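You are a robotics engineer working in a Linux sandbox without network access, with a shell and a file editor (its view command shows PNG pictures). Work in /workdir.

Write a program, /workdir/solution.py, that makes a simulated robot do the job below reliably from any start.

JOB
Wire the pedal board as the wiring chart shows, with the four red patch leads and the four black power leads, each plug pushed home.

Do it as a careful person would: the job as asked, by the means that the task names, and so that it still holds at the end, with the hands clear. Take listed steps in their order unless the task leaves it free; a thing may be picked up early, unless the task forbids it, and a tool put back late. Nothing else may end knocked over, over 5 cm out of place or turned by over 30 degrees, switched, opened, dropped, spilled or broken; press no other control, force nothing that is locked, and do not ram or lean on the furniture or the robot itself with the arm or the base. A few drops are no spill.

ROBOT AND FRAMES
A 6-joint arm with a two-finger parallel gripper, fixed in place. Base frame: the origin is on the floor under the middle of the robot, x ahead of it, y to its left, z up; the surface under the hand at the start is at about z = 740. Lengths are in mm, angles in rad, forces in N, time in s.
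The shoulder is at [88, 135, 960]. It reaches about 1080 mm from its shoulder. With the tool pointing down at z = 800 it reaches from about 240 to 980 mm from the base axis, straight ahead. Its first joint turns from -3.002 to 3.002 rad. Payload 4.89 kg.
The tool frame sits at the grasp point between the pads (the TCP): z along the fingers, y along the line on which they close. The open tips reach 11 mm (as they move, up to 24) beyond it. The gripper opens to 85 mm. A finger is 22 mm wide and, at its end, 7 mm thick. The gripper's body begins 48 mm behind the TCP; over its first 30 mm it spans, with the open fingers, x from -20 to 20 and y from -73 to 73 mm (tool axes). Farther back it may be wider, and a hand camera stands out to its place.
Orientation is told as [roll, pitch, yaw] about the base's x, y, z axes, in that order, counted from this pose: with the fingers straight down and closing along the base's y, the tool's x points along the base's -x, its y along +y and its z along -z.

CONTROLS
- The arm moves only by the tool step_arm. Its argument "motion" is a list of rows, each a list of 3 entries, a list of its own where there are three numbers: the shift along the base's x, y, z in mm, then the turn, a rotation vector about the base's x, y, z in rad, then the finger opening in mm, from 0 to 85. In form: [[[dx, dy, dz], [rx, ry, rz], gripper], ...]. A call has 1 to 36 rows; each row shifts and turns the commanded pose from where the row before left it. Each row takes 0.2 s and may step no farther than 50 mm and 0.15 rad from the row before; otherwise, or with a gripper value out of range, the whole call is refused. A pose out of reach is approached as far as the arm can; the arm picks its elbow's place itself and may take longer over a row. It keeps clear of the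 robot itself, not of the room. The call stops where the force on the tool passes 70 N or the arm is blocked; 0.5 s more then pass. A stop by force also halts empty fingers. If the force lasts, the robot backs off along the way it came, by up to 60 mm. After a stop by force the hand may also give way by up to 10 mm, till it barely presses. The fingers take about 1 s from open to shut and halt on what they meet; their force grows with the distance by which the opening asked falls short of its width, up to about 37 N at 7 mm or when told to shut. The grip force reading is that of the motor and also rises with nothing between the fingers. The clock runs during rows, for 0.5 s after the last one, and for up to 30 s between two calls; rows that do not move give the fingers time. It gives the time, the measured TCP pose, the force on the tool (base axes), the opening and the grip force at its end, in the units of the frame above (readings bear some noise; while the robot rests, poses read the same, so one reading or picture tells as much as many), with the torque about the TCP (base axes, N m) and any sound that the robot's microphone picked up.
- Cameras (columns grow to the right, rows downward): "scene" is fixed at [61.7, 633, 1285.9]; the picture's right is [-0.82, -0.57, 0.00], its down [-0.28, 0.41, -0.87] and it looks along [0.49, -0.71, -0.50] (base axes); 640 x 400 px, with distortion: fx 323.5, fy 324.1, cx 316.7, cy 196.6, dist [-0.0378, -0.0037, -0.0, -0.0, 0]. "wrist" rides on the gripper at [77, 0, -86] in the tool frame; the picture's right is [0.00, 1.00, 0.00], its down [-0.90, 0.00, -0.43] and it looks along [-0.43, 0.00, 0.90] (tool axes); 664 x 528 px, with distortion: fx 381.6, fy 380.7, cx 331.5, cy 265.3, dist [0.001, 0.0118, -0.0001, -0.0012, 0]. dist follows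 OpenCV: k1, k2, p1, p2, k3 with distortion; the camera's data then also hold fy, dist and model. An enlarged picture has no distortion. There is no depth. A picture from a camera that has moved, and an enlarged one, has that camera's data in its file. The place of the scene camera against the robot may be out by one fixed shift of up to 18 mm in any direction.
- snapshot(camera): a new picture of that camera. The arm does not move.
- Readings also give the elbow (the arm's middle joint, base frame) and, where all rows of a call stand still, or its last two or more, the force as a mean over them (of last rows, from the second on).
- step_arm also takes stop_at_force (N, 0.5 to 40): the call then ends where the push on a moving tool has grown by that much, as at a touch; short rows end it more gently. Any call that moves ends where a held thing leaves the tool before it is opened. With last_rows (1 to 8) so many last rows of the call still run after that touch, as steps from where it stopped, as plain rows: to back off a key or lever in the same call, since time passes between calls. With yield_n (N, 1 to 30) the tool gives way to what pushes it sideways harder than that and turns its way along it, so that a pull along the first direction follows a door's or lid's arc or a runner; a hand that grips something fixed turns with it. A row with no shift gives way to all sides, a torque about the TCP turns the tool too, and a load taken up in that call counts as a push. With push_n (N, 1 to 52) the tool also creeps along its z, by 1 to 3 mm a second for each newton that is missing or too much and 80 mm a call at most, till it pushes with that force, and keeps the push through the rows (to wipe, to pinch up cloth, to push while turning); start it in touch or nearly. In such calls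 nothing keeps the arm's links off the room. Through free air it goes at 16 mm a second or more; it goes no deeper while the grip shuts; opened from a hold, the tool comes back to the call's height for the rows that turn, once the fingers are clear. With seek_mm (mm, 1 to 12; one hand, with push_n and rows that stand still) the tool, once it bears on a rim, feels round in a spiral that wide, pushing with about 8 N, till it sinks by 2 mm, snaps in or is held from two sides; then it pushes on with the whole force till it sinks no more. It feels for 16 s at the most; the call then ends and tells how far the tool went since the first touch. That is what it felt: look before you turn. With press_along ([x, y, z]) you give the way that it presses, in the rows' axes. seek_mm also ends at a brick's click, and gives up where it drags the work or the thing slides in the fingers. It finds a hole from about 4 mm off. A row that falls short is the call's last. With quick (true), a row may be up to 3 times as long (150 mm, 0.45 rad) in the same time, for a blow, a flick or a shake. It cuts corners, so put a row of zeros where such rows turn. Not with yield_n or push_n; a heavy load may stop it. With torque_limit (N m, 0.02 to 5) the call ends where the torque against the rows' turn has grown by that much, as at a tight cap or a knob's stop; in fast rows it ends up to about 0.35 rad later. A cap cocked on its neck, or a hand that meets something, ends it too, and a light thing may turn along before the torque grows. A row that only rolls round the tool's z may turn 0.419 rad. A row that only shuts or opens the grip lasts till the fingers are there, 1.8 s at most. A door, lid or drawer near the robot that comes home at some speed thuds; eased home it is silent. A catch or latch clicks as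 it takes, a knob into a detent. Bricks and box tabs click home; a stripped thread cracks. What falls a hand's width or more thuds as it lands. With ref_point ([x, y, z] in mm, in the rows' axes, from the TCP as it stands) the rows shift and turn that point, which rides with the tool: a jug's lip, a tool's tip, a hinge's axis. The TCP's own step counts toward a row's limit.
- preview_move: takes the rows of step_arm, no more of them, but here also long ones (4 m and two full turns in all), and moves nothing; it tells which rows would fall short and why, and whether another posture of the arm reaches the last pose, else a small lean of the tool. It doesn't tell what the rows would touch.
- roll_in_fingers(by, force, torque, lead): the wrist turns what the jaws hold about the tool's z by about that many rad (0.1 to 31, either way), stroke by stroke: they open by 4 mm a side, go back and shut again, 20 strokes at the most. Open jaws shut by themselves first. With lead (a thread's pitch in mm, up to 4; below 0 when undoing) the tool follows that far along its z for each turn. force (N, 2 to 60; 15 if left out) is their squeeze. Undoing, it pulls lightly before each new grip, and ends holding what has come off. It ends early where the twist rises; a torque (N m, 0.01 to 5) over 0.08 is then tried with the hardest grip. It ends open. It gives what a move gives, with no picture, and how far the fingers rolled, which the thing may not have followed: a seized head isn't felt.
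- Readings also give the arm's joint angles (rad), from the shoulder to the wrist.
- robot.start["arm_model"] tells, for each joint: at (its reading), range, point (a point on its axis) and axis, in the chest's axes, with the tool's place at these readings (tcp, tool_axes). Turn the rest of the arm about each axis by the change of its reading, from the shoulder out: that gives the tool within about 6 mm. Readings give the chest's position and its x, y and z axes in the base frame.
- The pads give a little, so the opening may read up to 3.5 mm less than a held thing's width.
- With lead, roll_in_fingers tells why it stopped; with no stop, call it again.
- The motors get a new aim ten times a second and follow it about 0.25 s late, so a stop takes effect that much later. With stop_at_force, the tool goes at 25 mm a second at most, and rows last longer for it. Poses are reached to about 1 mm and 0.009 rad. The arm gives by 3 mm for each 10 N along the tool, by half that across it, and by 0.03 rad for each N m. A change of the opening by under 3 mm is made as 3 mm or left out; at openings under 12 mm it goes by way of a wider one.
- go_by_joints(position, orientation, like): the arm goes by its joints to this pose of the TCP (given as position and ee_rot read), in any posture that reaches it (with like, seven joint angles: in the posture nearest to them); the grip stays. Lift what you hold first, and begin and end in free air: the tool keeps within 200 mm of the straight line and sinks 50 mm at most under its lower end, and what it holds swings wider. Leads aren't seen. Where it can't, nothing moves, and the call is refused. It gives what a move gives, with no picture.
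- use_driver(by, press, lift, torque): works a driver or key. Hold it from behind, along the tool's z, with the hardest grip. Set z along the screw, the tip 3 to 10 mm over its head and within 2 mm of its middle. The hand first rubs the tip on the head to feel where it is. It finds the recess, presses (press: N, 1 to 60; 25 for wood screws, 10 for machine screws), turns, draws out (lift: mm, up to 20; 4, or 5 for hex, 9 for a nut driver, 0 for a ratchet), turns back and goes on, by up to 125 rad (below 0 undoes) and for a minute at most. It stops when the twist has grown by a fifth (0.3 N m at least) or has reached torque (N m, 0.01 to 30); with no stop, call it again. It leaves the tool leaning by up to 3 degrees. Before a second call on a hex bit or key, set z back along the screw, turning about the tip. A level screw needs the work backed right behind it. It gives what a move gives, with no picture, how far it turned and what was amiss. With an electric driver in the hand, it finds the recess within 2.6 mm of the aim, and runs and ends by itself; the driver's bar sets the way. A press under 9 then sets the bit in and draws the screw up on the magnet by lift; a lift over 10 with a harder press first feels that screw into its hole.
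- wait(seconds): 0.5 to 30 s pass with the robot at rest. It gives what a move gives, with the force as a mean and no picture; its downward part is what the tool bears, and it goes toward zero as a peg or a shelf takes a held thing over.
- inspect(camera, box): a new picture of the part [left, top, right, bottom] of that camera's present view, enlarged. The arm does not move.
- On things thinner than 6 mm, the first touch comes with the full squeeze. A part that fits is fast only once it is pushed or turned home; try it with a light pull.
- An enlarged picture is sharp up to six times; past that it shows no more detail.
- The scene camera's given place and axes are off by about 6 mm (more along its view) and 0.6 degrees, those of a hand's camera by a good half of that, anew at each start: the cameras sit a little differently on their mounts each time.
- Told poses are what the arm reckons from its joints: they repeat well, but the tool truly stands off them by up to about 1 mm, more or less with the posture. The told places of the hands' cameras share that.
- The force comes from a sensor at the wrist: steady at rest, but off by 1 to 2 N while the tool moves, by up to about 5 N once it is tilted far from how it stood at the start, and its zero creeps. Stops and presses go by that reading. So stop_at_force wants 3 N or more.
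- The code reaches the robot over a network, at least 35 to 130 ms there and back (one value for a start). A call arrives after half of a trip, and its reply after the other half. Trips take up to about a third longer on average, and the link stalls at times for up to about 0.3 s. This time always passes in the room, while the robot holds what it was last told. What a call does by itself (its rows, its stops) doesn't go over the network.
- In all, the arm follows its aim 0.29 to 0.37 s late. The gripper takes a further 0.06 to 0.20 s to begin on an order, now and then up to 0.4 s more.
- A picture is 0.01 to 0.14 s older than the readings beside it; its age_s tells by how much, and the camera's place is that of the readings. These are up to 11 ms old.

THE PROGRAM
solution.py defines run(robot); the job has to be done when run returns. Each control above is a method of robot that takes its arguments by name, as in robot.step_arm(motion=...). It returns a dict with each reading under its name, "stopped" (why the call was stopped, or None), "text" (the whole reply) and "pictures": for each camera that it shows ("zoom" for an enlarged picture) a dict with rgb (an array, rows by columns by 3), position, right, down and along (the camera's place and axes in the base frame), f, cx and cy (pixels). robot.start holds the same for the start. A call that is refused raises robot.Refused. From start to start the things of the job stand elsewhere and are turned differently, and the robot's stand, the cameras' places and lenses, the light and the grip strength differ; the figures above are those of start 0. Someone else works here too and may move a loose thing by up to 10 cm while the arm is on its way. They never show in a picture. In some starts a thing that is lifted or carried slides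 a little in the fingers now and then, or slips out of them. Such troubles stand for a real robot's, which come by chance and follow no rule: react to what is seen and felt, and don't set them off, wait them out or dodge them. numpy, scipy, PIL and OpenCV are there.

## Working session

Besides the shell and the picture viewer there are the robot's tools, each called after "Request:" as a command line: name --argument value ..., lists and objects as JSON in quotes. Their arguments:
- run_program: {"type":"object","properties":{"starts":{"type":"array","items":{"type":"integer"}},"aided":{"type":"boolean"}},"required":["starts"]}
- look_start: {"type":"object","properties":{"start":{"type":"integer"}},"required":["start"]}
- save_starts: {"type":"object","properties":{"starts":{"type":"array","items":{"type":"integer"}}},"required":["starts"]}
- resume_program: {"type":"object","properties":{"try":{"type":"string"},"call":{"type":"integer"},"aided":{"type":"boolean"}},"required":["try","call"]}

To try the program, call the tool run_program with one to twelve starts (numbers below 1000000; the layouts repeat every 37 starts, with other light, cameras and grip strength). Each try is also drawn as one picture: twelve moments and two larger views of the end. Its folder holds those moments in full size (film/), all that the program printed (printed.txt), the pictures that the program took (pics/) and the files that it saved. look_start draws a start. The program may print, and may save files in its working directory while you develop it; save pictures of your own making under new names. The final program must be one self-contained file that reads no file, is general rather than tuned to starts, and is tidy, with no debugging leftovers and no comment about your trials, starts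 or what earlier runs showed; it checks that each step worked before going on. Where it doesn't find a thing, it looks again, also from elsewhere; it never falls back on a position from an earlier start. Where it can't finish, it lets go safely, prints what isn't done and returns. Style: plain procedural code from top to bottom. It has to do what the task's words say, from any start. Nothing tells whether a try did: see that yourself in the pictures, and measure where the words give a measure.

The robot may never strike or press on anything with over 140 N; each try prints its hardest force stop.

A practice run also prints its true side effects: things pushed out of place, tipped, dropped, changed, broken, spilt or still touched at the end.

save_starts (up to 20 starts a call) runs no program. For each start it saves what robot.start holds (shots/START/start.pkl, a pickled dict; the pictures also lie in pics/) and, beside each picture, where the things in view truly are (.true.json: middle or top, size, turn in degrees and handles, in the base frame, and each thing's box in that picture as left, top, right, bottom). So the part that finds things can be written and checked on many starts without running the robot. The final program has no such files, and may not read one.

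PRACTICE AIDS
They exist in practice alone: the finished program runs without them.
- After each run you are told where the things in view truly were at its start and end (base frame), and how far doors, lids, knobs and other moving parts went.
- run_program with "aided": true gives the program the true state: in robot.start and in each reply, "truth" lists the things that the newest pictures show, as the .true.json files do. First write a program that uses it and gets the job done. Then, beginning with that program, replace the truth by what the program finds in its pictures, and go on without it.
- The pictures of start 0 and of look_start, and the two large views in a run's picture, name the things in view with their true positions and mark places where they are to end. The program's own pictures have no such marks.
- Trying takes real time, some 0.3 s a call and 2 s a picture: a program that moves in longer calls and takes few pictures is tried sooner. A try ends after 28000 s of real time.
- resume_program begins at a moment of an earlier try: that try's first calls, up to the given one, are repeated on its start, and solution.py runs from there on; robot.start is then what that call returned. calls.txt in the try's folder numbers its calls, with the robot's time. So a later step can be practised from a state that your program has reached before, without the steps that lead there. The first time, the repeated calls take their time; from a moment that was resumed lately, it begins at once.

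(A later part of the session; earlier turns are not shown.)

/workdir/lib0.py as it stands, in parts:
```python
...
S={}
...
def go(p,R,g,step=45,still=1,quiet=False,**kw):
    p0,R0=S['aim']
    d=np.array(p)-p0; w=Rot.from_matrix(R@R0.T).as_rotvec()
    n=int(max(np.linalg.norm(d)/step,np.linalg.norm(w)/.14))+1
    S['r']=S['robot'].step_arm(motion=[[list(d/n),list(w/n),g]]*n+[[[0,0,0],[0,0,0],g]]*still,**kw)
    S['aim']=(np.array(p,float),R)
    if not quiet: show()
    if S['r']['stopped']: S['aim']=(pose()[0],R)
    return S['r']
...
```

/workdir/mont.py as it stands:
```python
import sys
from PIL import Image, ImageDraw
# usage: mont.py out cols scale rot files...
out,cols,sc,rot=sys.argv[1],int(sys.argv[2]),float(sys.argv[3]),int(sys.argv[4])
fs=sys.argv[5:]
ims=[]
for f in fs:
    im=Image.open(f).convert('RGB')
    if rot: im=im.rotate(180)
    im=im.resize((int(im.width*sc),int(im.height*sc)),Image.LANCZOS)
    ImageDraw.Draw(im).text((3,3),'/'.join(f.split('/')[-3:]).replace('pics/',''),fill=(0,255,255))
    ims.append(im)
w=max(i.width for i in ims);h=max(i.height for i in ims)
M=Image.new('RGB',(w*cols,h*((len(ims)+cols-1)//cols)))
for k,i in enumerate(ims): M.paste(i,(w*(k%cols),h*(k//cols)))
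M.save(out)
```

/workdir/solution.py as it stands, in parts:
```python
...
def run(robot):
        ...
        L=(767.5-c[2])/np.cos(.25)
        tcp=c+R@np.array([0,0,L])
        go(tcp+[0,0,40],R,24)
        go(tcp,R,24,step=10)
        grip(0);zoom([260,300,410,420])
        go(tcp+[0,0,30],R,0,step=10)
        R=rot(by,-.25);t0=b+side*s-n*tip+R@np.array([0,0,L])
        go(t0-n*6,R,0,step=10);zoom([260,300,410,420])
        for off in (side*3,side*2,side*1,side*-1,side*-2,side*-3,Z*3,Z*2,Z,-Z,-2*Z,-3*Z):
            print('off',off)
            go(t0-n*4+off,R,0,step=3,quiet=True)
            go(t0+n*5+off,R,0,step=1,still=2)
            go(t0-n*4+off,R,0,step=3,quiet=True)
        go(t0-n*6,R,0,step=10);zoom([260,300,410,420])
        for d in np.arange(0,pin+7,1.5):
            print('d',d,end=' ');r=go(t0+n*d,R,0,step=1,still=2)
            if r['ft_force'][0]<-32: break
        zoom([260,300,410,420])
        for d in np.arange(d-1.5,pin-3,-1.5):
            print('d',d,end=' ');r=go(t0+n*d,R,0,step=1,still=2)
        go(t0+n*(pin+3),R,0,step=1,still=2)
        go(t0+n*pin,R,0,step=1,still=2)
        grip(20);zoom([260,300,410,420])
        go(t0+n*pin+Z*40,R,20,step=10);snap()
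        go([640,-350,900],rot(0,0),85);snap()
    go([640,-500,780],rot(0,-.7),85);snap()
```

View /workdir/pics/a.png

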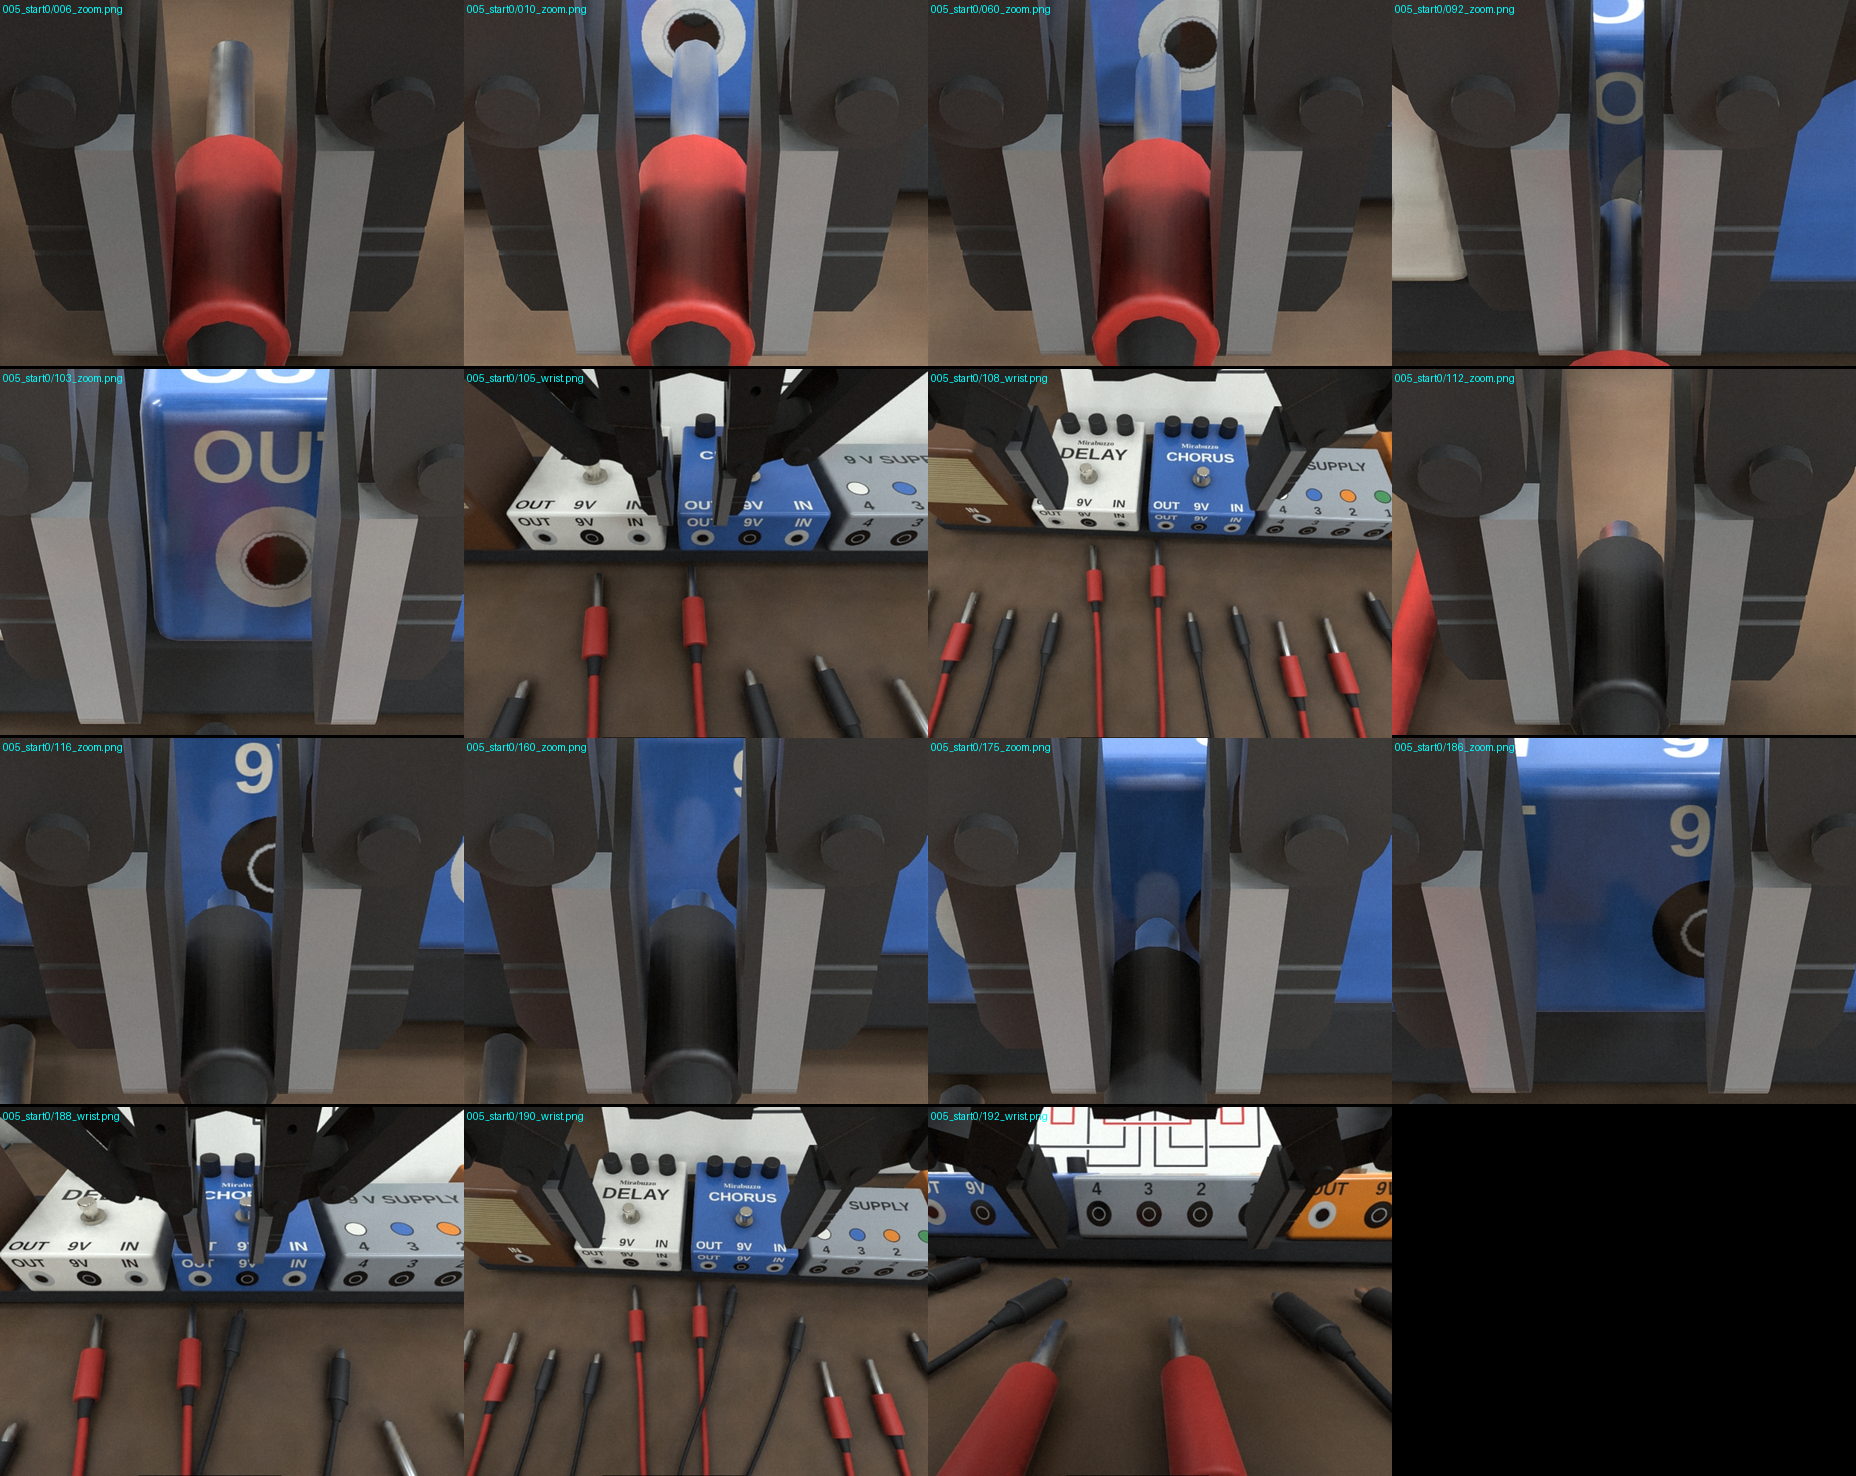

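```bash
cd /workdir; python - <<'E'
s=open('solution.py').read()
old="""S['r']=S['robot'].step_arm(motion=[[list(d/n),list(w/n),g]]*n+"""
new="""k=np.linspace(0,1,n+1)[:,None];D=np.diff(np.round(p0+k*d,1),axis=0);W=np.diff(np.round(k*w,3),axis=0)
    S['r']=S['robot'].step_arm(motion=[[list(a),list(b),g] for a,b in zip(D,W)]+"""
s=s.replace(old,new)
open('lib0.py','w').write(s[:s.index('def run')])
s=s.replace("for off in (side*3,side*2,side*1,side*-1,side*-2,side*-3,Z*3,Z*2,Z,-Z,-2*Z,-3*Z):","for off in ():").replace("<-32","<-26").replace("pin-3,-1.5","pin-6,-1.5")
open('solution.py','w').write(s)
E
```

```text
(no output)
```

Request:
run_program --starts '[0]' --aided true

```text
start 0: the program ran to its end; ended at 127 s after 91 calls; force stops 0; side effects: none; picture: runs/006_start0/film.png
truly, at the start (base frame, mm): red patch lead middle [440.0, -735.0, 743.0]; red patch plug middle [542.0, -754.0, 747.0], turned -89.0 degrees; red patch plug middle [541.0, -712.0, 747.0], turned -89.0 degrees; black power lead middle [515.0, -656.0, 742.0]; black power lead middle [521.0, -579.0, 742.0]; black power plug middle [620.0, -588.0, 746.0], turned -83.0 degrees; red patch lead middle [475.0, -483.0, 743.0]; red patch plug middle [577.0, -497.0, 747.0], turned -86.0 degrees; red patch plug middle [575.0, -455.0, 747.0], turned -86.0 degrees; black power lead middle [502.0, -411.0, 742.0]; black power plug middle [601.0, -418.0, 746.0], turned -82.0 degrees; black power plug middle [595.0, -376.0, 746.0], turned -82.0 degrees; red patch lead middle [520.0, -304.0, 743.0]; red patch plug middle [619.0, -336.0, 747.0], turned -96.0 degrees; red patch plug middle [623.0, -294.0, 747.0], turned -96.0 degrees; black power lead middle [499.0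, -220.0, 742.0]
truly, at the end (base frame, mm): black power lead middle [515.0, -656.0, 742.0]; black power lead middle [521.0, -579.0, 742.0]; black power plug middle [620.0, -588.0, 746.0], turned -83.0 degrees; black power plug middle [615.0, -546.0, 746.0], turned -83.0 degrees; red patch lead middle [475.0, -483.0, 743.0]; red patch plug middle [577.0, -497.0, 747.0], turned -86.0 degrees; red patch plug middle [575.0, -455.0, 747.0], turned -86.0 degrees; black power lead middle [568.0, -378.0, 753.0]; black power plug middle [636.0, -439.0, 746.0], turned -107.0 degrees; black power plug middle [678.0, -382.0, 775.0], turned -92.0 degrees; red patch lead middle [579.0, -333.0, 752.0]; red patch plug middle [687.0, -351.0, 775.0], turned -92.0 degrees; red patch plug middle [666.0, -272.0, 747.0], turned -68.0 degrees; black power lead middle [499.0, -220.0, 742.0]; black power plug middle [594.0, -249.0, 746.0], turned -95.0 degrees; black power plug middle [597.0, -207.0, 746.0], turned -95.0 degrees
27, 3.31, 2.06]}
d 16.5  103.2 [669.9, -381.3, 797.4] [-6.6   0.45  0.73] [0.001, -0.234, -0.045] F [-19.4, 4.5, 2.8] T [-0.12, 0.33, 0.03] w 11.6 37.2 None {'mean force': [-19.38, 4.33, 2.74]}
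d 15.0  104.8 [669.9, -381.2, 797.3] [-5.1   0.49  0.63] [0.0, -0.239, -0.046] F [-15.9, 3.8, 3.6] T [-0.11, 0.27, 0.02] w 11.6 36.6 None {'mean force': [-16.08, 3.67, 3.77]}
d 13.5  106.4 [669.9, -381.3, 797.3] [-3.6   0.33  0.63] [0.002, -0.239, -0.044] F [-13.1, 4.2, 1.8] T [-0.08, 0.27, 0.05] w 11.6 37.0 None {'mean force': [-13.32, 4.26, 1.85]}
d 12.0  107.9 [669.8, -381.3, 797.3] [-2.2   0.27  0.63] [0.0, -0.243, -0.044] F [-9.2, 2.9, 1.0] T [-0.04, 0.16, 0.04] w 11.6 36.9 None {'mean force': [-9.11, 3.36, 1.13]}
d 10.5  109.5 [669.6, -381.3, 797.2] [-0.9   0.21  0.53] [0.0, -0.248, -0.044] F [-2.4, 3.2, 0.2] T [-0.06, 0.08, 0.05] w 11.6 36.9 None {'mean force': [-2.86, 3.28, 0.32]}
d 9.0  111.0 [669.5, -381.3, 797.1] [0.5  0.15 0.43] [-0.002, -0.253, -0.042] F [1.7, 3.1, -0.2] T [-0.14, -0.07, 0.01] w 11.6 37.1 None {'mean force': [1.44, 2.78, -0.16]}
d 7.5  112.5 [669.2, -381.2, 797.0] [1.69 0.19 0.33] [-0.002, -0.257, -0.042] F [5.8, 2.2, -0.4] T [-0.17, -0.12, 0.01] w 11.6 36.7 None {'mean force': [5.63, 1.92, -0.67]}
d 6.0  114.1 [667.6, -381.3, 797.0] [1.59 0.02 0.33] [-0.003, -0.259, -0.042] F [5.4, 1.2, -0.5] T [-0.16, -0.2, -0.01] w 11.6 36.9 None {'mean force': [5.59, 0.94, -0.51]}
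d 4.5  115.6 [666.0, -381.1, 797.2] [1.49 0.16 0.53] [-0.003, -0.259, -0.042] F [5.5, 1.2, -0.5] T [-0.21, -0.19, -0.04] w 11.6 36.5 None {'mean force': [5.72, 0.99, -0.46]}
 118.6 [669.9, -381.4, 797.3] [-3.1   0.21  0.63] [0.0, -0.244, -0.044] F [-8.5, 3.8, 1.0] T [-0.11, -0.01, 0.06] w 11.6 37.0 None {'mean force': [-8.28, 4.02, 0.86]}
 120.3 [669.8, -381.3, 797.1] [-0.2   0.19  0.43] [-0.002, -0.251, -0.044] F [-1.2, 1.9, -0.6] T [-0.17, -0.11, 0.01] w 11.6 36.5 None {'mean force': [-1.27, 2.19, -0.32]}
grip 121.8 [669.8, -381.3, 797.1] [-0.2   0.19  0.43] [-0.002, -0.251, -0.044] F [-1.0, 1.6, -0.3] T [-0.21, -0.16, -0.01] w 20.1 0.0 None {'mean force': [-0.85, 1.35, -0.26]}
 123.9 [669.9, -381.4, 836.9] [-0.1   0.09  0.23] [-0.002, -0.251, -0.044] F [-0.6, 0.9, -0.7] T [-0.14, -0.13, -0.01] w 20.1 0.0 None {}
 125.3 [640.0, -350.0, 900.8] [0.  0.  0.8] [0.0, 0.002, -0.004] F [-0.1, 0.4, -0.9] T [-0.05, -0.04, -0.01] w 85.2 0.0 None {}
 127.3 [639.7, -500.4, 780.2] [-0.3 -0.4  0.2] [0.004, -0.702, -0.001] F [-0.4, 3.0, -0.9] T [-0.35, -0.12, -0.24] w 85.2 0.1 None {}
```

```bash
cd /workdir; R=$(ls -d runs/* | tail -1); cat $R/printed.txt | sed "s/None {}//; s/T \[[^]]*\]//; s/'mean force': \[[^]]*\]//" | head -62; python mont.py pics/a.png 4 0.7 1 $(ls $R/pics/*.png | tail -n +5)
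```

```text
 2.7 [599.9, -300.5, 900.1] [-0.1 -0.5  0.1] [0.002, -0.001, 0.002] F [0.6, 0.5, 0.2]  w 85.2 0.1 
 4.3 [601.6, -334.2, 807.8] [-0.26 -0.    0.3 ] [0.0, -0.251, -0.101] F [-0.2, 1.3, 0.6]  w 24.5 0.1 
 6.2 [601.7, -334.3, 767.4] [-0.16 -0.1  -0.1 ] [0.0, -0.251, -0.101] F [0.3, 0.9, -0.1]  w 24.5 0.0 
grip 8.0 [601.7, -334.3, 767.5] [-0.16 -0.1   0.  ] [0.0, -0.253, -0.107] F [0.2, 1.3, -0.2]  w 13.9 36.7 None {}
 9.8 [601.7, -334.5, 797.3] [-0.16 -0.3  -0.2 ] [0.0, -0.251, -0.107] F [0.4, 0.9, -0.9]  w 13.9 36.3 
 11.5 [634.3, -348.9, 796.0] [-0.26  0.11  0.33] [0.0, -0.25, -0.047] F [0.4, 1.5, -0.3]  w 13.9 37.1 
 12.7 [634.2, -348.9, 796.1] [-0.36  0.11  0.43] [0.0, -0.25, -0.047] F [0.3, 1.4, -0.5]  w 13.9 37.0 None {}
d 0.0  15.3 [640.4, -349.3, 795.4] [-0.15 -0.04 -0.27] [0.0, -0.25, -0.047] F [-0.6, 1.0, -0.3]  w 13.9 37.0 None {}
d 1.5  17.0 [641.6, -349.5, 795.3] [-0.45 -0.18 -0.37] [0.0, -0.25, -0.047] F [-0.5, 1.0, -0.1]  w 13.9 37.0 None {}
d 3.0  18.6 [643.0, -349.4, 795.3] [-0.55 -0.02 -0.37] [0.0, -0.25, -0.046] F [-1.3, 2.4, 0.0]  w 13.9 37.0 None {}
d 4.5  20.2 [645.1, -349.4, 795.6] [ 0.05  0.04 -0.07] [0.0, -0.249, -0.044] F [-1.6, 2.3, -0.7]  w 13.9 36.7 None {}
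d 6.0  21.8 [646.5, -349.5, 795.6] [-0.05  0.   -0.07] [0.002, -0.249, -0.044] F [-1.2, 2.0, -0.1]  w 13.9 37.0 None {}
d 7.5  23.3 [647.8, -349.7, 795.5] [-0.25 -0.14 -0.17] [0.002, -0.249, -0.044] F [-0.8, 2.3, -1.0]  w 13.9 36.5 None {}
d 9.0  24.9 [649.2, -349.7, 795.6] [-0.35 -0.08 -0.07] [0.002, -0.249, -0.044] F [-1.1, 2.3, -1.1]  w 13.9 36.9 None {}
d 10.5  26.4 [650.3, -349.8, 795.5] [-0.74 -0.11 -0.17] [0.002, -0.249, -0.042] F [-2.6, 2.5, -0.7]  w 13.9 37.0 None {}
d 12.0  27.9 [651.2, -349.8, 795.6] [-1.34 -0.05 -0.07] [0.002, -0.248, -0.044] F [-4.2, 3.1, -0.4]  w 13.9 36.8 None {}
d 13.5  29.5 [653.3, -349.9, 795.5] [-0.74 -0.09 -0.17] [0.002, -0.248, -0.042] F [-4.4, 2.3, -0.2]  w 13.9 37.2 None {}
d 15.0  31.0 [654.8, -349.8, 795.6] [-0.74  0.07 -0.07] [0.002, -0.248, -0.042] F [-4.0, 1.8, -0.2]  w 13.9 37.1 None {}
d 16.5  32.6 [656.4, -350.0, 795.3] [-0.64 -0.07 -0.37] [0.002, -0.248, -0.044] F [-3.6, 1.6, 0.0]  w 13.9 37.2 None {}
d 18.0  34.1 [657.7, -349.8, 795.6] [-0.84  0.19 -0.07] [0.002, -0.248, -0.044] F [-4.4, 1.5, 0.4]  w 13.9 36.5 None {}
d 19.5  35.6 [658.1, -349.8, 795.6] [-1.94  0.25 -0.07] [0.002, -0.248, -0.044] F [-6.3, 1.7, 0.6]  w 13.9 37.1 None {}
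d 21.0  37.2 [658.9, -350.1, 795.5] [-2.64  0.02 -0.17] [0.002, -0.244, -0.044] F [-9.4, 2.3, 1.0]  w 13.9 36.7 None {}
d 22.5  38.7 [659.5, -350.0, 795.5] [-3.53  0.18 -0.17] [0.002, -0.243, -0.046] F [-11.6, 1.2, 0.9]  w 13.9 36.6 None {}
d 24.0  40.3 [660.4, -350.2, 795.6] [-4.13  0.04 -0.07] [0.004, -0.237, -0.044] F [-13.1, 2.3, -0.2]  w 13.9 36.7 None {}
d 25.5  41.8 [662.9, -350.1, 795.6] [-3.13  0.2  -0.07] [0.001, -0.239, -0.045] F [-9.9, 1.3, -1.5]  w 13.9 36.7 None {}
d 27.0  43.4 [664.5, -350.2, 795.5] [-3.03  0.16 -0.17] [0.004, -0.239, -0.043] F [-10.3, 2.5, -1.3]  w 13.9 36.9 None {}
d 28.5  44.9 [666.4, -350.2, 795.2] [-2.63  0.22 -0.47] [0.003, -0.243, -0.044] F [-10.6, 3.4, -0.1]  w 13.9 37.4 None {}
d 30.0  46.4 [667.1, -350.2, 795.5] [-3.43  0.28 -0.17] [0.001, -0.239, -0.045] F [-11.0, 1.7, -1.1]  w 13.9 36.8 None {}
d 31.5  48.0 [669.0, -350.4, 795.1] [-3.03  0.14 -0.57] [0.003, -0.243, -0.043] F [-10.2, 3.9, 0.4]  w 13.9 37.0 None {}
d 33.0  49.5 [670.3, -350.4, 795.2] [-3.23  0.21 -0.47] [0.003, -0.241, -0.043] F [-10.1, 4.1, -0.9]  w 13.9 36.8 None {, 'heard': 'snap'}
d 34.5  51.0 [671.2, -350.5, 795.5] [-3.82  0.17 -0.17] [0.004, -0.237, -0.044] F [-13.0, 4.6, -0.5]  w 13.9 36.2 None {}
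d 36.0  52.6 [671.3, -350.4, 795.5] [-5.22  0.33 -0.17] [0.003, -0.237, -0.045] F [-16.6, 4.5, 1.7]  w 13.9 36.8 None {}
d 34.5  54.2 [671.3, -350.5, 795.5] [-3.72  0.17 -0.17] [0.004, -0.237, -0.044] F [-14.1, 5.3, 1.6]  w 13.9 36.6 None {}
d 33.0  55.8 [671.3, -350.5, 795.4] [-2.23  0.11 -0.27] [0.004, -0.239, -0.044] F [-9.0, 3.7, -1.3]  w 13.9 36.6 None {}
d 31.5  57.3 [671.2, -350.4, 795.4] [-0.83  0.14 -0.27] [0.001, -0.243, -0.045] F [-5.0, 2.4, -2.1]  w 13.9 37.0 None {}
d 30.0  58.8 [671.1, -350.5, 795.4] [ 0.57 -0.02 -0.27] [0.002, -0.249, -0.044] F [1.7, 3.3, -3.1]  w 13.9 36.5 None {}
d 28.5  60.4 [671.0, -350.4, 795.4] [ 1.97  0.02 -0.27] [0.0, -0.253, -0.044] F [5.7, 2.8, -3.6]  w 13.9 36.7 None {}
d 27.0  61.9 [670.8, -350.4, 795.4] [ 3.27 -0.04 -0.27] [0.0, -0.255, -0.042] F [9.8, 1.7, -4.9]  w 13.9 36.7 None {}
d 25.5  63.5 [669.3, -350.3, 795.4] [ 3.27 -0.   -0.27] [0.0, -0.255, -0.044] F [9.7, 0.8, -5.0]  w 13.9 36.7 None {}
 66.2 [670.4, -350.7, 795.9] [-3.13 -0.09  0.23] [0.003, -0.243, -0.043] F [-10.5, 4.5, 1.3]  w 13.9 36.4 None {}
 67.9 [670.4, -350.6, 795.6] [-0.13 -0.12 -0.07] [0.0, -0.25, -0.044] F [-0.6, 1.9, -1.2]  w 13.9 36.8 None {}
grip 69.5 [670.5, -350.7, 795.8] [-0.03 -0.22  0.13] [0.0, -0.25, -0.044] F [-0.2, 1.4, -0.5]  w 19.6 0.1 None {}
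 71.5 [670.2, -350.4, 835.6] [-0.33  0.08 -0.07] [0.0, -0.25, -0.044] F [-0.2, 1.2, -0.8]  w 19.6 0.0 
 72.9 [640.1, -350.5, 900.6] [ 0.1 -0.5  0.6] [0.002, 0.0, -0.003] F [0.6, -0.2, -0.8]  w 85.2 0.0 
 74.5 [586.1, -377.0, 807.7] [-0.49  0.18  0.2 ] [-0.002, -0.253, 0.138] F [0.1, 1.2, 0.1]  w 24.0 0.1 
 76.5 [586.5, -377.5, 768.1] [-0.09 -0.32  0.6 ] [0.0, -0.253, 0.138] F [0.0, 1.5, 0.5]  w 24.0 0.0 
grip 78.2 [586.5, -377.4, 768.2] [-0.09 -0.22  0.7 ] [0.0, -0.255, 0.138] F [0.1, 1.6, 0.7]  w 11.6 36.6 None {}
 80.0 [586.3, -377.2, 797.5] [-0.29 -0.02  0.  ] [0.0, -0.253, 0.138] F [-0.1, 1.1, -0.4]  w 11.6 37.0 
 82.4 [654.1, -381.3, 796.5] [ 0.08 -0.47 -0.17] [-0.004, -0.253, -0.035] F [-0.5, 1.1, -0.8]  w 11.6 37.2 
 83.6 [654.0, -381.4, 796.5] [-0.02 -0.57 -0.17] [-0.004, -0.253, -0.035] F [-0.3, 1.2, -0.3]  w 11.6 37.0 None {}
d 0.0  86.2 [659.3, -381.5, 796.5] [-0.71 -0.42 -0.17] [-0.004, -0.253, -0.035] F [-0.8, 1.4, -0.1]  w 11.6 36.9 None {}
d 1.5  87.8 [660.9, -381.1, 796.8] [-0.61  0.04  0.13] [-0.002, -0.251, -0.044] F [-2.5, 2.3, 0.4]  w 11.6 36.4 None {}
d 3.0  89.3 [662.1, -380.9, 796.8] [-0.91  0.3   0.13] [-0.002, -0.25, -0.044] F [-3.7, 2.0, 0.3]  w 11.6 36.2 None {}
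d 4.5  90.9 [662.9, -380.9, 796.7] [-1.61  0.36  0.03] [-0.002, -0.248, -0.044] F [-5.3, 1.8, 0.7]  w 11.6 37.0 None {}
d 6.0  92.4 [663.8, -381.0, 797.0] [-2.21  0.32  0.33] [0.0, -0.248, -0.044] F [-7.0, 2.6, 1.8]  w 11.6 36.4 None {}
d 7.5  94.0 [664.8, -381.1, 796.9] [-2.71  0.29  0.23] [0.0, -0.244, -0.043] F [-9.1, 3.0, 1.8]  w 11.6 36.5 None {}
d 9.0  95.5 [665.7, -381.4, 797.1] [-3.3   0.05  0.43] [0.002, -0.242, -0.043] F [-11.4, 4.0, 1.4]  w 11.6 37.0 None {}
d 10.5  97.0 [668.9, -381.2, 797.1] [-1.6   0.31  0.43] [0.0, -0.246, -0.043] F [-6.4, 2.4, 0.0]  w 11.6 36.6 None {, 'heard': 'snap'}
d 12.0  98.6 [669.5, -381.2, 797.1] [-2.5   0.37  0.43] [0.0, -0.244, -0.043] F [-8.4, 2.9, 1.4]  w 11.6 36.5 None {}
d 13.5  100.1 [669.6, -381.2, 797.2] [-3.9   0.43  0.53] [0.0, -0.241, -0.045] F [-11.3, 2.1, 1.4]  w 11.6 36.6 None {}
d 15.0  101.7 [669.7, -381.2, 797.3] [-5.3   0.49  0.63] [0.0, -0.237, -0.045] F [-15.3, 3.1, 2.2]  w 11.6 36.8 None {}
d 16.5  103.2 [669.9, -381.3, 797.4] [-6.6   0.45  0.73] [0.001, -0.234, -0.045] F [-19.4, 4.5, 2.8]  w 11.6 37.2 None {}
```

View /workdir/pics/a.png

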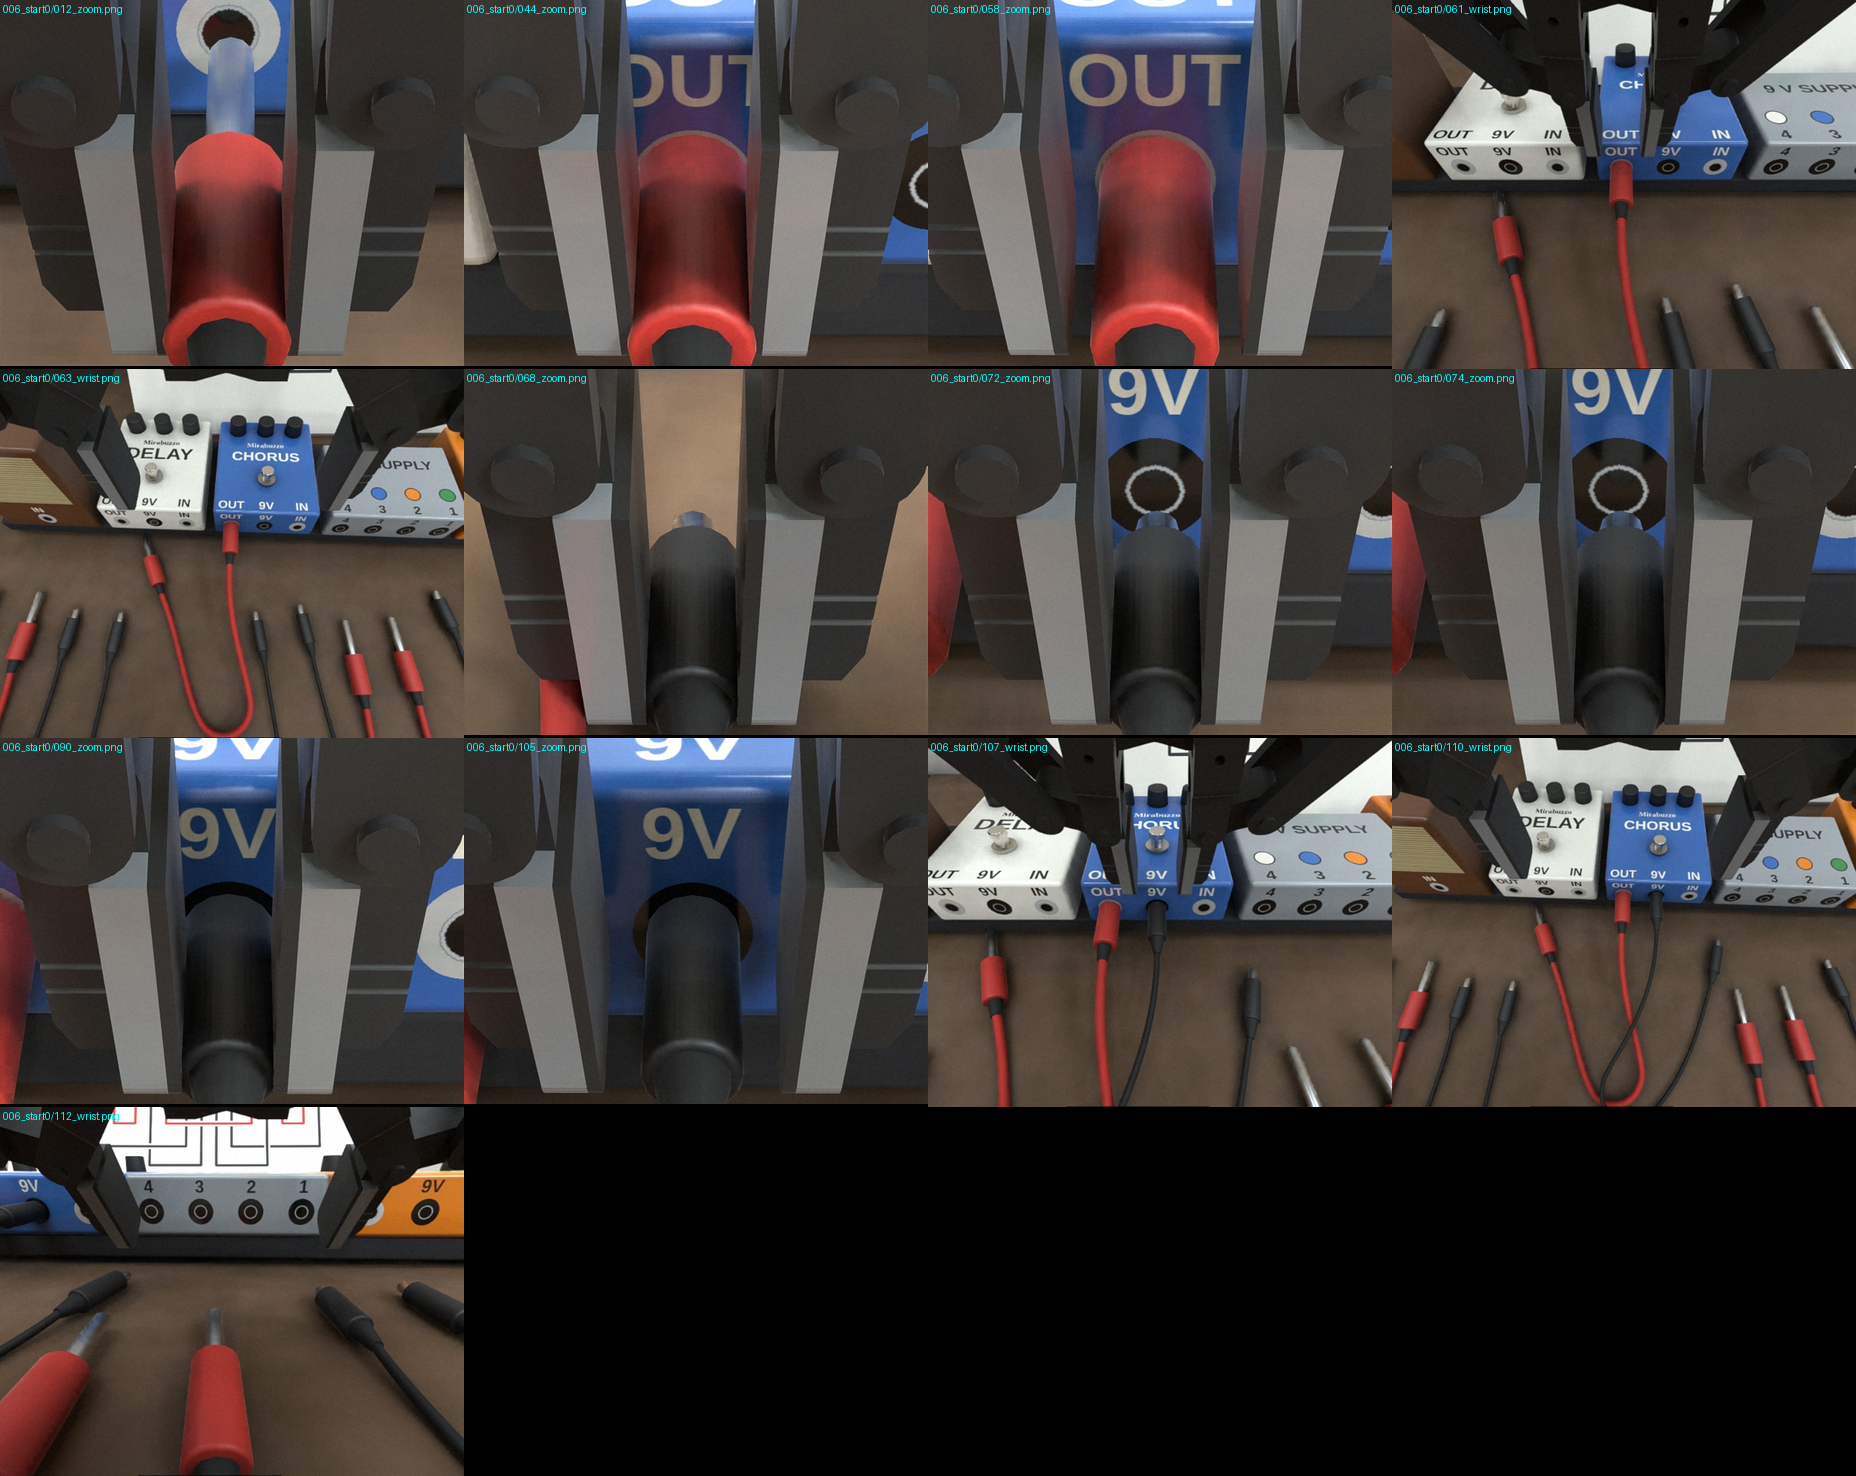

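```bash
cd /workdir; mkdir -p src; cat > src/a_head.py <<'E'
"""Wire the pedal board: red leads from each OUT to the next IN, black ones from the supply."""
import itertools
from types import SimpleNamespace

import cv2
import numpy as np
from scipy import ndimage
from scipy.optimize import least_squares, linear_sum_assignment
from scipy.spatial.transform import Rotation

UP = np.array([0.0, 0.0, 1.0])

# Each socket: the plug it takes, and its place along the board (mm left of the supply's middle).
SOCKETS = {
    "AMP IN": ("red", 322),
    "DELAY OUT": ("red", 251), "DELAY 9V": ("black", 220), "DELAY IN": ("red", 189),
    "CHORUS OUT": ("red", 147), "CHORUS 9V": ("black", 116), "CHORUS IN": ("red", 85),
    "SUPPLY 4": ("black", 45), "SUPPLY 3": ("black", 15),
    "SUPPLY 2": ("black", -15), "SUPPLY 1": ("black", -45),
    "PHASE OUT": ("red", -85), "PHASE 9V": ("black", -116), "PHASE IN": ("red", -147),
    "DRIVE OUT": ("red", -189), "DRIVE 9V": ("black", -220), "DRIVE IN": ("red", -251),
}
CHART = [
    ("DRIVE OUT", "PHASE IN"), ("PHASE OUT", "CHORUS IN"),
    ("CHORUS OUT", "DELAY IN"), ("DELAY OUT", "AMP IN"),
    ("SUPPLY 1", "DRIVE 9V"), ("SUPPLY 2", "PHASE 9V"),
    ("SUPPLY 3", "CHORUS 9V"), ("SUPPLY 4", "DELAY 9V"),
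]
BENCH_Z = 740.0
SOCKET_HEIGHT = 35.0
PEDAL_HEIGHT = 56.0

# The board's frame has its origin on the bench under the middle of the supply's front face:
# x into the sockets, y along the board to the left, z up. All work is done in that frame.
state = SimpleNamespace()


class Trouble(Exception):
    """The job can't go on."""


E
cat > src/b_motion.py <<'E'
# ---------------------------------------------------------------- moving the hand

def turn(yaw, pitch=0.0, roll=0.0):
    """The hand's attitude as a matrix; a pitch below zero points the fingers ahead."""
    return Rotation.from_euler("xyz", [roll, pitch, yaw]).as_matrix()


def measured_pose():
    """The TCP's place and attitude by the last reading, in the base frame."""
    roll, pitch, yaw = state.reply["ee_rot"]
    return np.array(state.reply["position"]), turn(yaw, pitch, roll)


def hand_pose():
    """The TCP's place and attitude by the last reading, in the board's frame."""
    place, attitude = measured_pose()
    return (place - state.origin) @ state.axes, state.axes.T @ attitude


def felt_force():
    """The force on the tool by the last reading, in the board's axes."""
    return np.array(state.reply.get("mean force", state.reply["ft_force"])) @ state.axes


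def send(rows, **options):
    """Run rows of step_arm; tells whether all of them ran."""
    for first in range(0, len(rows), 36):
        state.reply = state.robot.step_arm(motion=rows[first:first + 36], **options)
        state.heard += str(state.reply.get("heard", ""))
        if state.reply["stopped"]:
            state.aim = measured_pose()
            return False
    return True


def move(*legs, opening=None, rest=1, **options):
    """Go through legs of (place, attitude, mm a row) in straight lines; tells whether it arrived."""
    if opening is not None:
        state.opening = float(opening)
    rows = []
    for place, attitude, pace in legs:
        start, facing = state.aim
        shift = state.origin + state.axes @ place - start
        swing = Rotation.from_matrix(state.axes @ attitude @ facing.T).as_rotvec()
        count = int(max(np.linalg.norm(shift) / pace, np.linalg.norm(swing) / 0.13)) + 1
        share = np.linspace(0, 1, count + 1)[:, None]
        # The arm takes rows to 0.1 mm and 0.001 rad, so they are rounded without adding up errors.
        shifts, swings = np.round(share * shift, 1), np.round(share * swing, 3)
        rows += [[a.tolist(), b.tolist(), state.opening]
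                 for a, b in zip(np.diff(shifts, axis=0), np.diff(swings, axis=0))]
        state.aim = start + shifts[-1], Rotation.from_rotvec(swings[-1]).as_matrix() @ facing
    return send(rows + [[[0, 0, 0], [0, 0, 0], state.opening]] * rest, **options)


def set_fingers(opening):
    move(opening=opening, rest=3)


E
cat > src/c_camera.py <<'E'
# ---------------------------------------------------------------- the hand camera

CAMERA_AT = np.array([-77.0, 0.0, 86.0])


def snapshot():
    return state.robot.snapshot(camera="wrist")["pictures"]["wrist"]


def enlarged(box):
    return state.robot.inspect(camera="wrist", box=[int(edge) for edge in box])["pictures"]["zoom"]


def camera_pose(picture):
    """The camera's place and axes in the board's frame, corrected for how it sits on its mount."""
    axes = np.array([picture["right"], picture["down"], picture["along"]]).T
    place = picture["position"] + axes @ state.mount[:3]
    axes = axes @ Rotation.from_rotvec(state.mount[3:]).as_matrix()
    return (place - state.origin) @ state.axes, state.axes.T @ axes


def project(picture, points):
    """The pixels at which a picture shows points."""
    place, axes = camera_pose(picture)
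    seen = (points - place) @ axes
    depth = np.maximum(seen[..., 2], 1.0)
    x, y = seen[..., 0] / depth, seen[..., 1] / depth
    if "dist" in picture:
        k1, k2, p1, p2, k3 = picture["dist"]
        r2 = np.minimum(x * x + y * y, 1.6)
        gain = 1 + r2 * (k1 + r2 * (k2 + r2 * k3))
        x, y = (x * gain + 2 * p1 * x * y + p2 * (r2 + 2 * x * x),
                y * gain + 2 * p2 * x * y + p1 * (r2 + 2 * y * y))
    return np.stack([x * picture["f"] + picture["cx"],
                     y * picture.get("fy", picture["f"]) + picture["cy"]], -1)


def sample(image, pixels):
    """An image's values at a two-dimensional array of pixels; zero outside the image."""
    return cv2.remap(np.asarray(image, np.float32), pixels.astype(np.float32), None, cv2.INTER_LINEAR)


def flat_view(picture, xs, ys, height):
    """The picture laid flat on a level plane: rows along x, columns along y."""
    points = np.stack(np.meshgrid(xs, ys, [height], indexing="ij"), -1)[:, :, 0]
    return sample(picture["rgb"], project(picture, points))


def soft_step(value):
    return 0.5 + 0.5 * np.tanh(value)


E
cat > src/d_board.py <<'E'
# ---------------------------------------------------------------- finding the board

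def set_frame(origin, yaw):
    state.origin, state.axes = np.array(origin, float), turn(yaw)


def spot_pedals(picture):
    """Set the board's frame roughly from its blue, orange and green pedals, if they are in view."""
    cell = 4.0
    place = camera_pose(picture)[0]
    xs, ys = (np.arange(middle - 700, middle + 700, cell) for middle in place[:2])
    view = flat_view(picture, xs, ys, PEDAL_HEIGHT)
    hue, saturation, value = cv2.split(cv2.cvtColor(view / 255, cv2.COLOR_RGB2HSV))
    found = []
    for low, high, least in ((200, 245, 0.45), (14, 40, 0.68), (95, 170, 0.35)):
        mask = (hue > low) & (hue < high) & (saturation > least) & (value > 0.12)
        mask = ndimage.binary_opening(ndimage.binary_fill_holes(mask), iterations=2)
        _, _, sizes, middles = cv2.connectedComponentsWithStats(mask.astype(np.uint8))
        found.append([middle[::-1] * cell + [xs[0], ys[0]] for size, middle in zip(sizes, middles)
                      if 3000 < size[cv2.CC_STAT_AREA] * cell ** 2 < 14000])
    for blue, orange, green in itertools.product(*found):
        left = (blue - green) / np.linalg.norm(blue - green)
        if max(np.linalg.norm(blue - orange - 232 * left), np.linalg.norm(orange - green - 104 * left)) < 22:
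            ahead = np.array([left[1], -left[0]])
            origin = (blue + orange) / 2 - 45 * ahead
            set_frame([*origin, BENCH_Z], np.arctan2(ahead[1], ahead[0]))
            return True
    return False


def socket_place(name):
    return np.array([0.0, SOCKETS[name][1], SOCKET_HEIGHT])


def see_socket(picture, name, reach):
    """Where an empty socket shows on the board's front, within reach of its expected place, or None."""
    cell = 0.25
    steps = np.arange(-reach - 10, reach + 10.01, cell)
    points = socket_place(name) + np.stack(np.meshgrid([0], steps, steps, indexing="ij"), -1)[0]
    face = sample(picture["rgb"].max(2), project(picture, points))
    radius = np.hypot(*np.meshgrid(*[np.arange(-10, 10.01, cell)] * 2))
    if SOCKETS[name][0] == "red":
        pattern, mask = soft_step((radius - 3.5) / 0.4), radius < 6.5
    else:
        pattern = soft_step((radius - 7.5) / 0.4) + 0.6 * np.exp(-((radius - 3.3) / 0.5) ** 2)
        mask = radius < 9.5
    match = cv2.matchTemplate(face, pattern.astype(np.float32), cv2.TM_CCOEFF_NORMED,
                              mask=mask.astype(np.float32))
    match = np.where(np.abs(match) <= 1, match, 0)
    i, j = np.unravel_index(match.argmax(), match.shape)
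    if match[i, j] < 0.87 or min(i, j) == 0 or max(i, j) == len(match) - 1:
        return None
    fine = [0.5 * (a - c) / (a - 2 * b + c) for a, b, c in (match[i - 1:i + 2, j], match[i, j - 1:j + 2])]
    return socket_place(name) + [0, (i + fine[0]) * cell - reach, (j + fine[1]) * cell - reach]


def fit_board(pictures, reach):
    """Fit the board's frame and the camera's mount to the sockets seen; tells whether they agree."""
    sightings = []
    for picture in pictures:
        seen = {name: see_socket(picture, name, reach) for name in SOCKETS}
        names = [name for name in SOCKETS if seen[name] is not None]
        if len(names) >= 3:
            sightings.append((picture, np.array([socket_place(name) for name in names]),
                              project(picture, np.array([seen[name] for name in names]))))
    if len(sightings) < 0.7 * len(pictures):
        return False

    def misfit(values):
        set_frame(values[:3], values[3])
        state.mount = values[4:].copy()
        errors = [(project(picture, points) - pixels).ravel() for picture, points, pixels in sightings]
        return np.concatenate(errors + [values[4:7] / 30, values[7:] * 20])

    guess = np.r_[state.origin, np.arctan2(state.axes[1, 0], state.axes[0, 0]), state.mount]
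    best = least_squares(misfit, guess, loss="soft_l1", f_scale=0.4, x_scale="jac").x
    return np.median(np.abs(misfit(best)[:-6])) < 0.6


def measure_board():
    """Look at the sockets from several sides; tells whether board and camera are now known exactly."""
    views = [(0, 0, -0.35, 0), (200, 0, -0.35, 0), (30, 0.5, -0.35, 0), (0, 0, -0.35, -0.4),
             (0, 0, -0.7, 0), (0, 0, -0.35, 0.4), (-30, -0.5, -0.35, 0), (-170, 0, -0.35, 0), (0, 0, 0, 0)]
    pictures = []
    for along, yaw, pitch, roll in views:
        move(([-60, along, 115 if pitch else 85], turn(yaw, pitch, roll), 45), opening=85, rest=2)
        pictures.append(snapshot())
        if len(pictures) == 1 and not fit_board(pictures, 14):
            return False
    return fit_board(pictures, 8) and fit_board(pictures, 3)


def find_board():
    """Look over the benches from above, one stretch after another, till the board is found."""
    for height, reach in ((370, 700), (440, 560)):
        for bearing in (-0.7, -0.35, 0.0, 0.35, 0.7, -1.0):
            set_frame([0, 0, BENCH_Z], 0)
            state.mount = np.zeros(6)
            here, attitude = hand_pose()
            there = [reach * np.cos(bearing), reach * np.sin(bearing), height]
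            move(([*here[:2], height], attitude, 45), (there, turn(0, -0.15), 45), opening=85)
            if spot_pedals(snapshot()) and measure_board():
                return
    raise Trouble("the pedal board wasn't found")


E
cat src/[a-d]_*.py > solution.py; cat >> solution.py <<'E'
def run(robot):
    import pickle
    state.robot, state.reply, state.heard, state.opening = robot, robot.start, "", 85.0
    state.aim = measured_pose()
    global measure_board
    mb=measure_board
    def measure_board():
        print('rough',state.origin,np.arctan2(state.axes[1,0],state.axes[0,0]));return mb()
    find_board()
    print('fine',state.origin,np.arctan2(state.axes[1,0],state.axes[0,0]),state.mount)
    pickle.dump((state.origin,state.axes,state.mount),open('cal.pkl','wb'))
    move(([-130,60,250],turn(0,-.95),45));snapshot()
    R=turn(0,.2)
    move((np.array([-165,45,500])-R@CAMERA_AT,R,45),rest=2)
    snapshot()
    enlarged([0,5,400,321]);enlarged([264,5,664,321])
E
```

```text
(no output)
```

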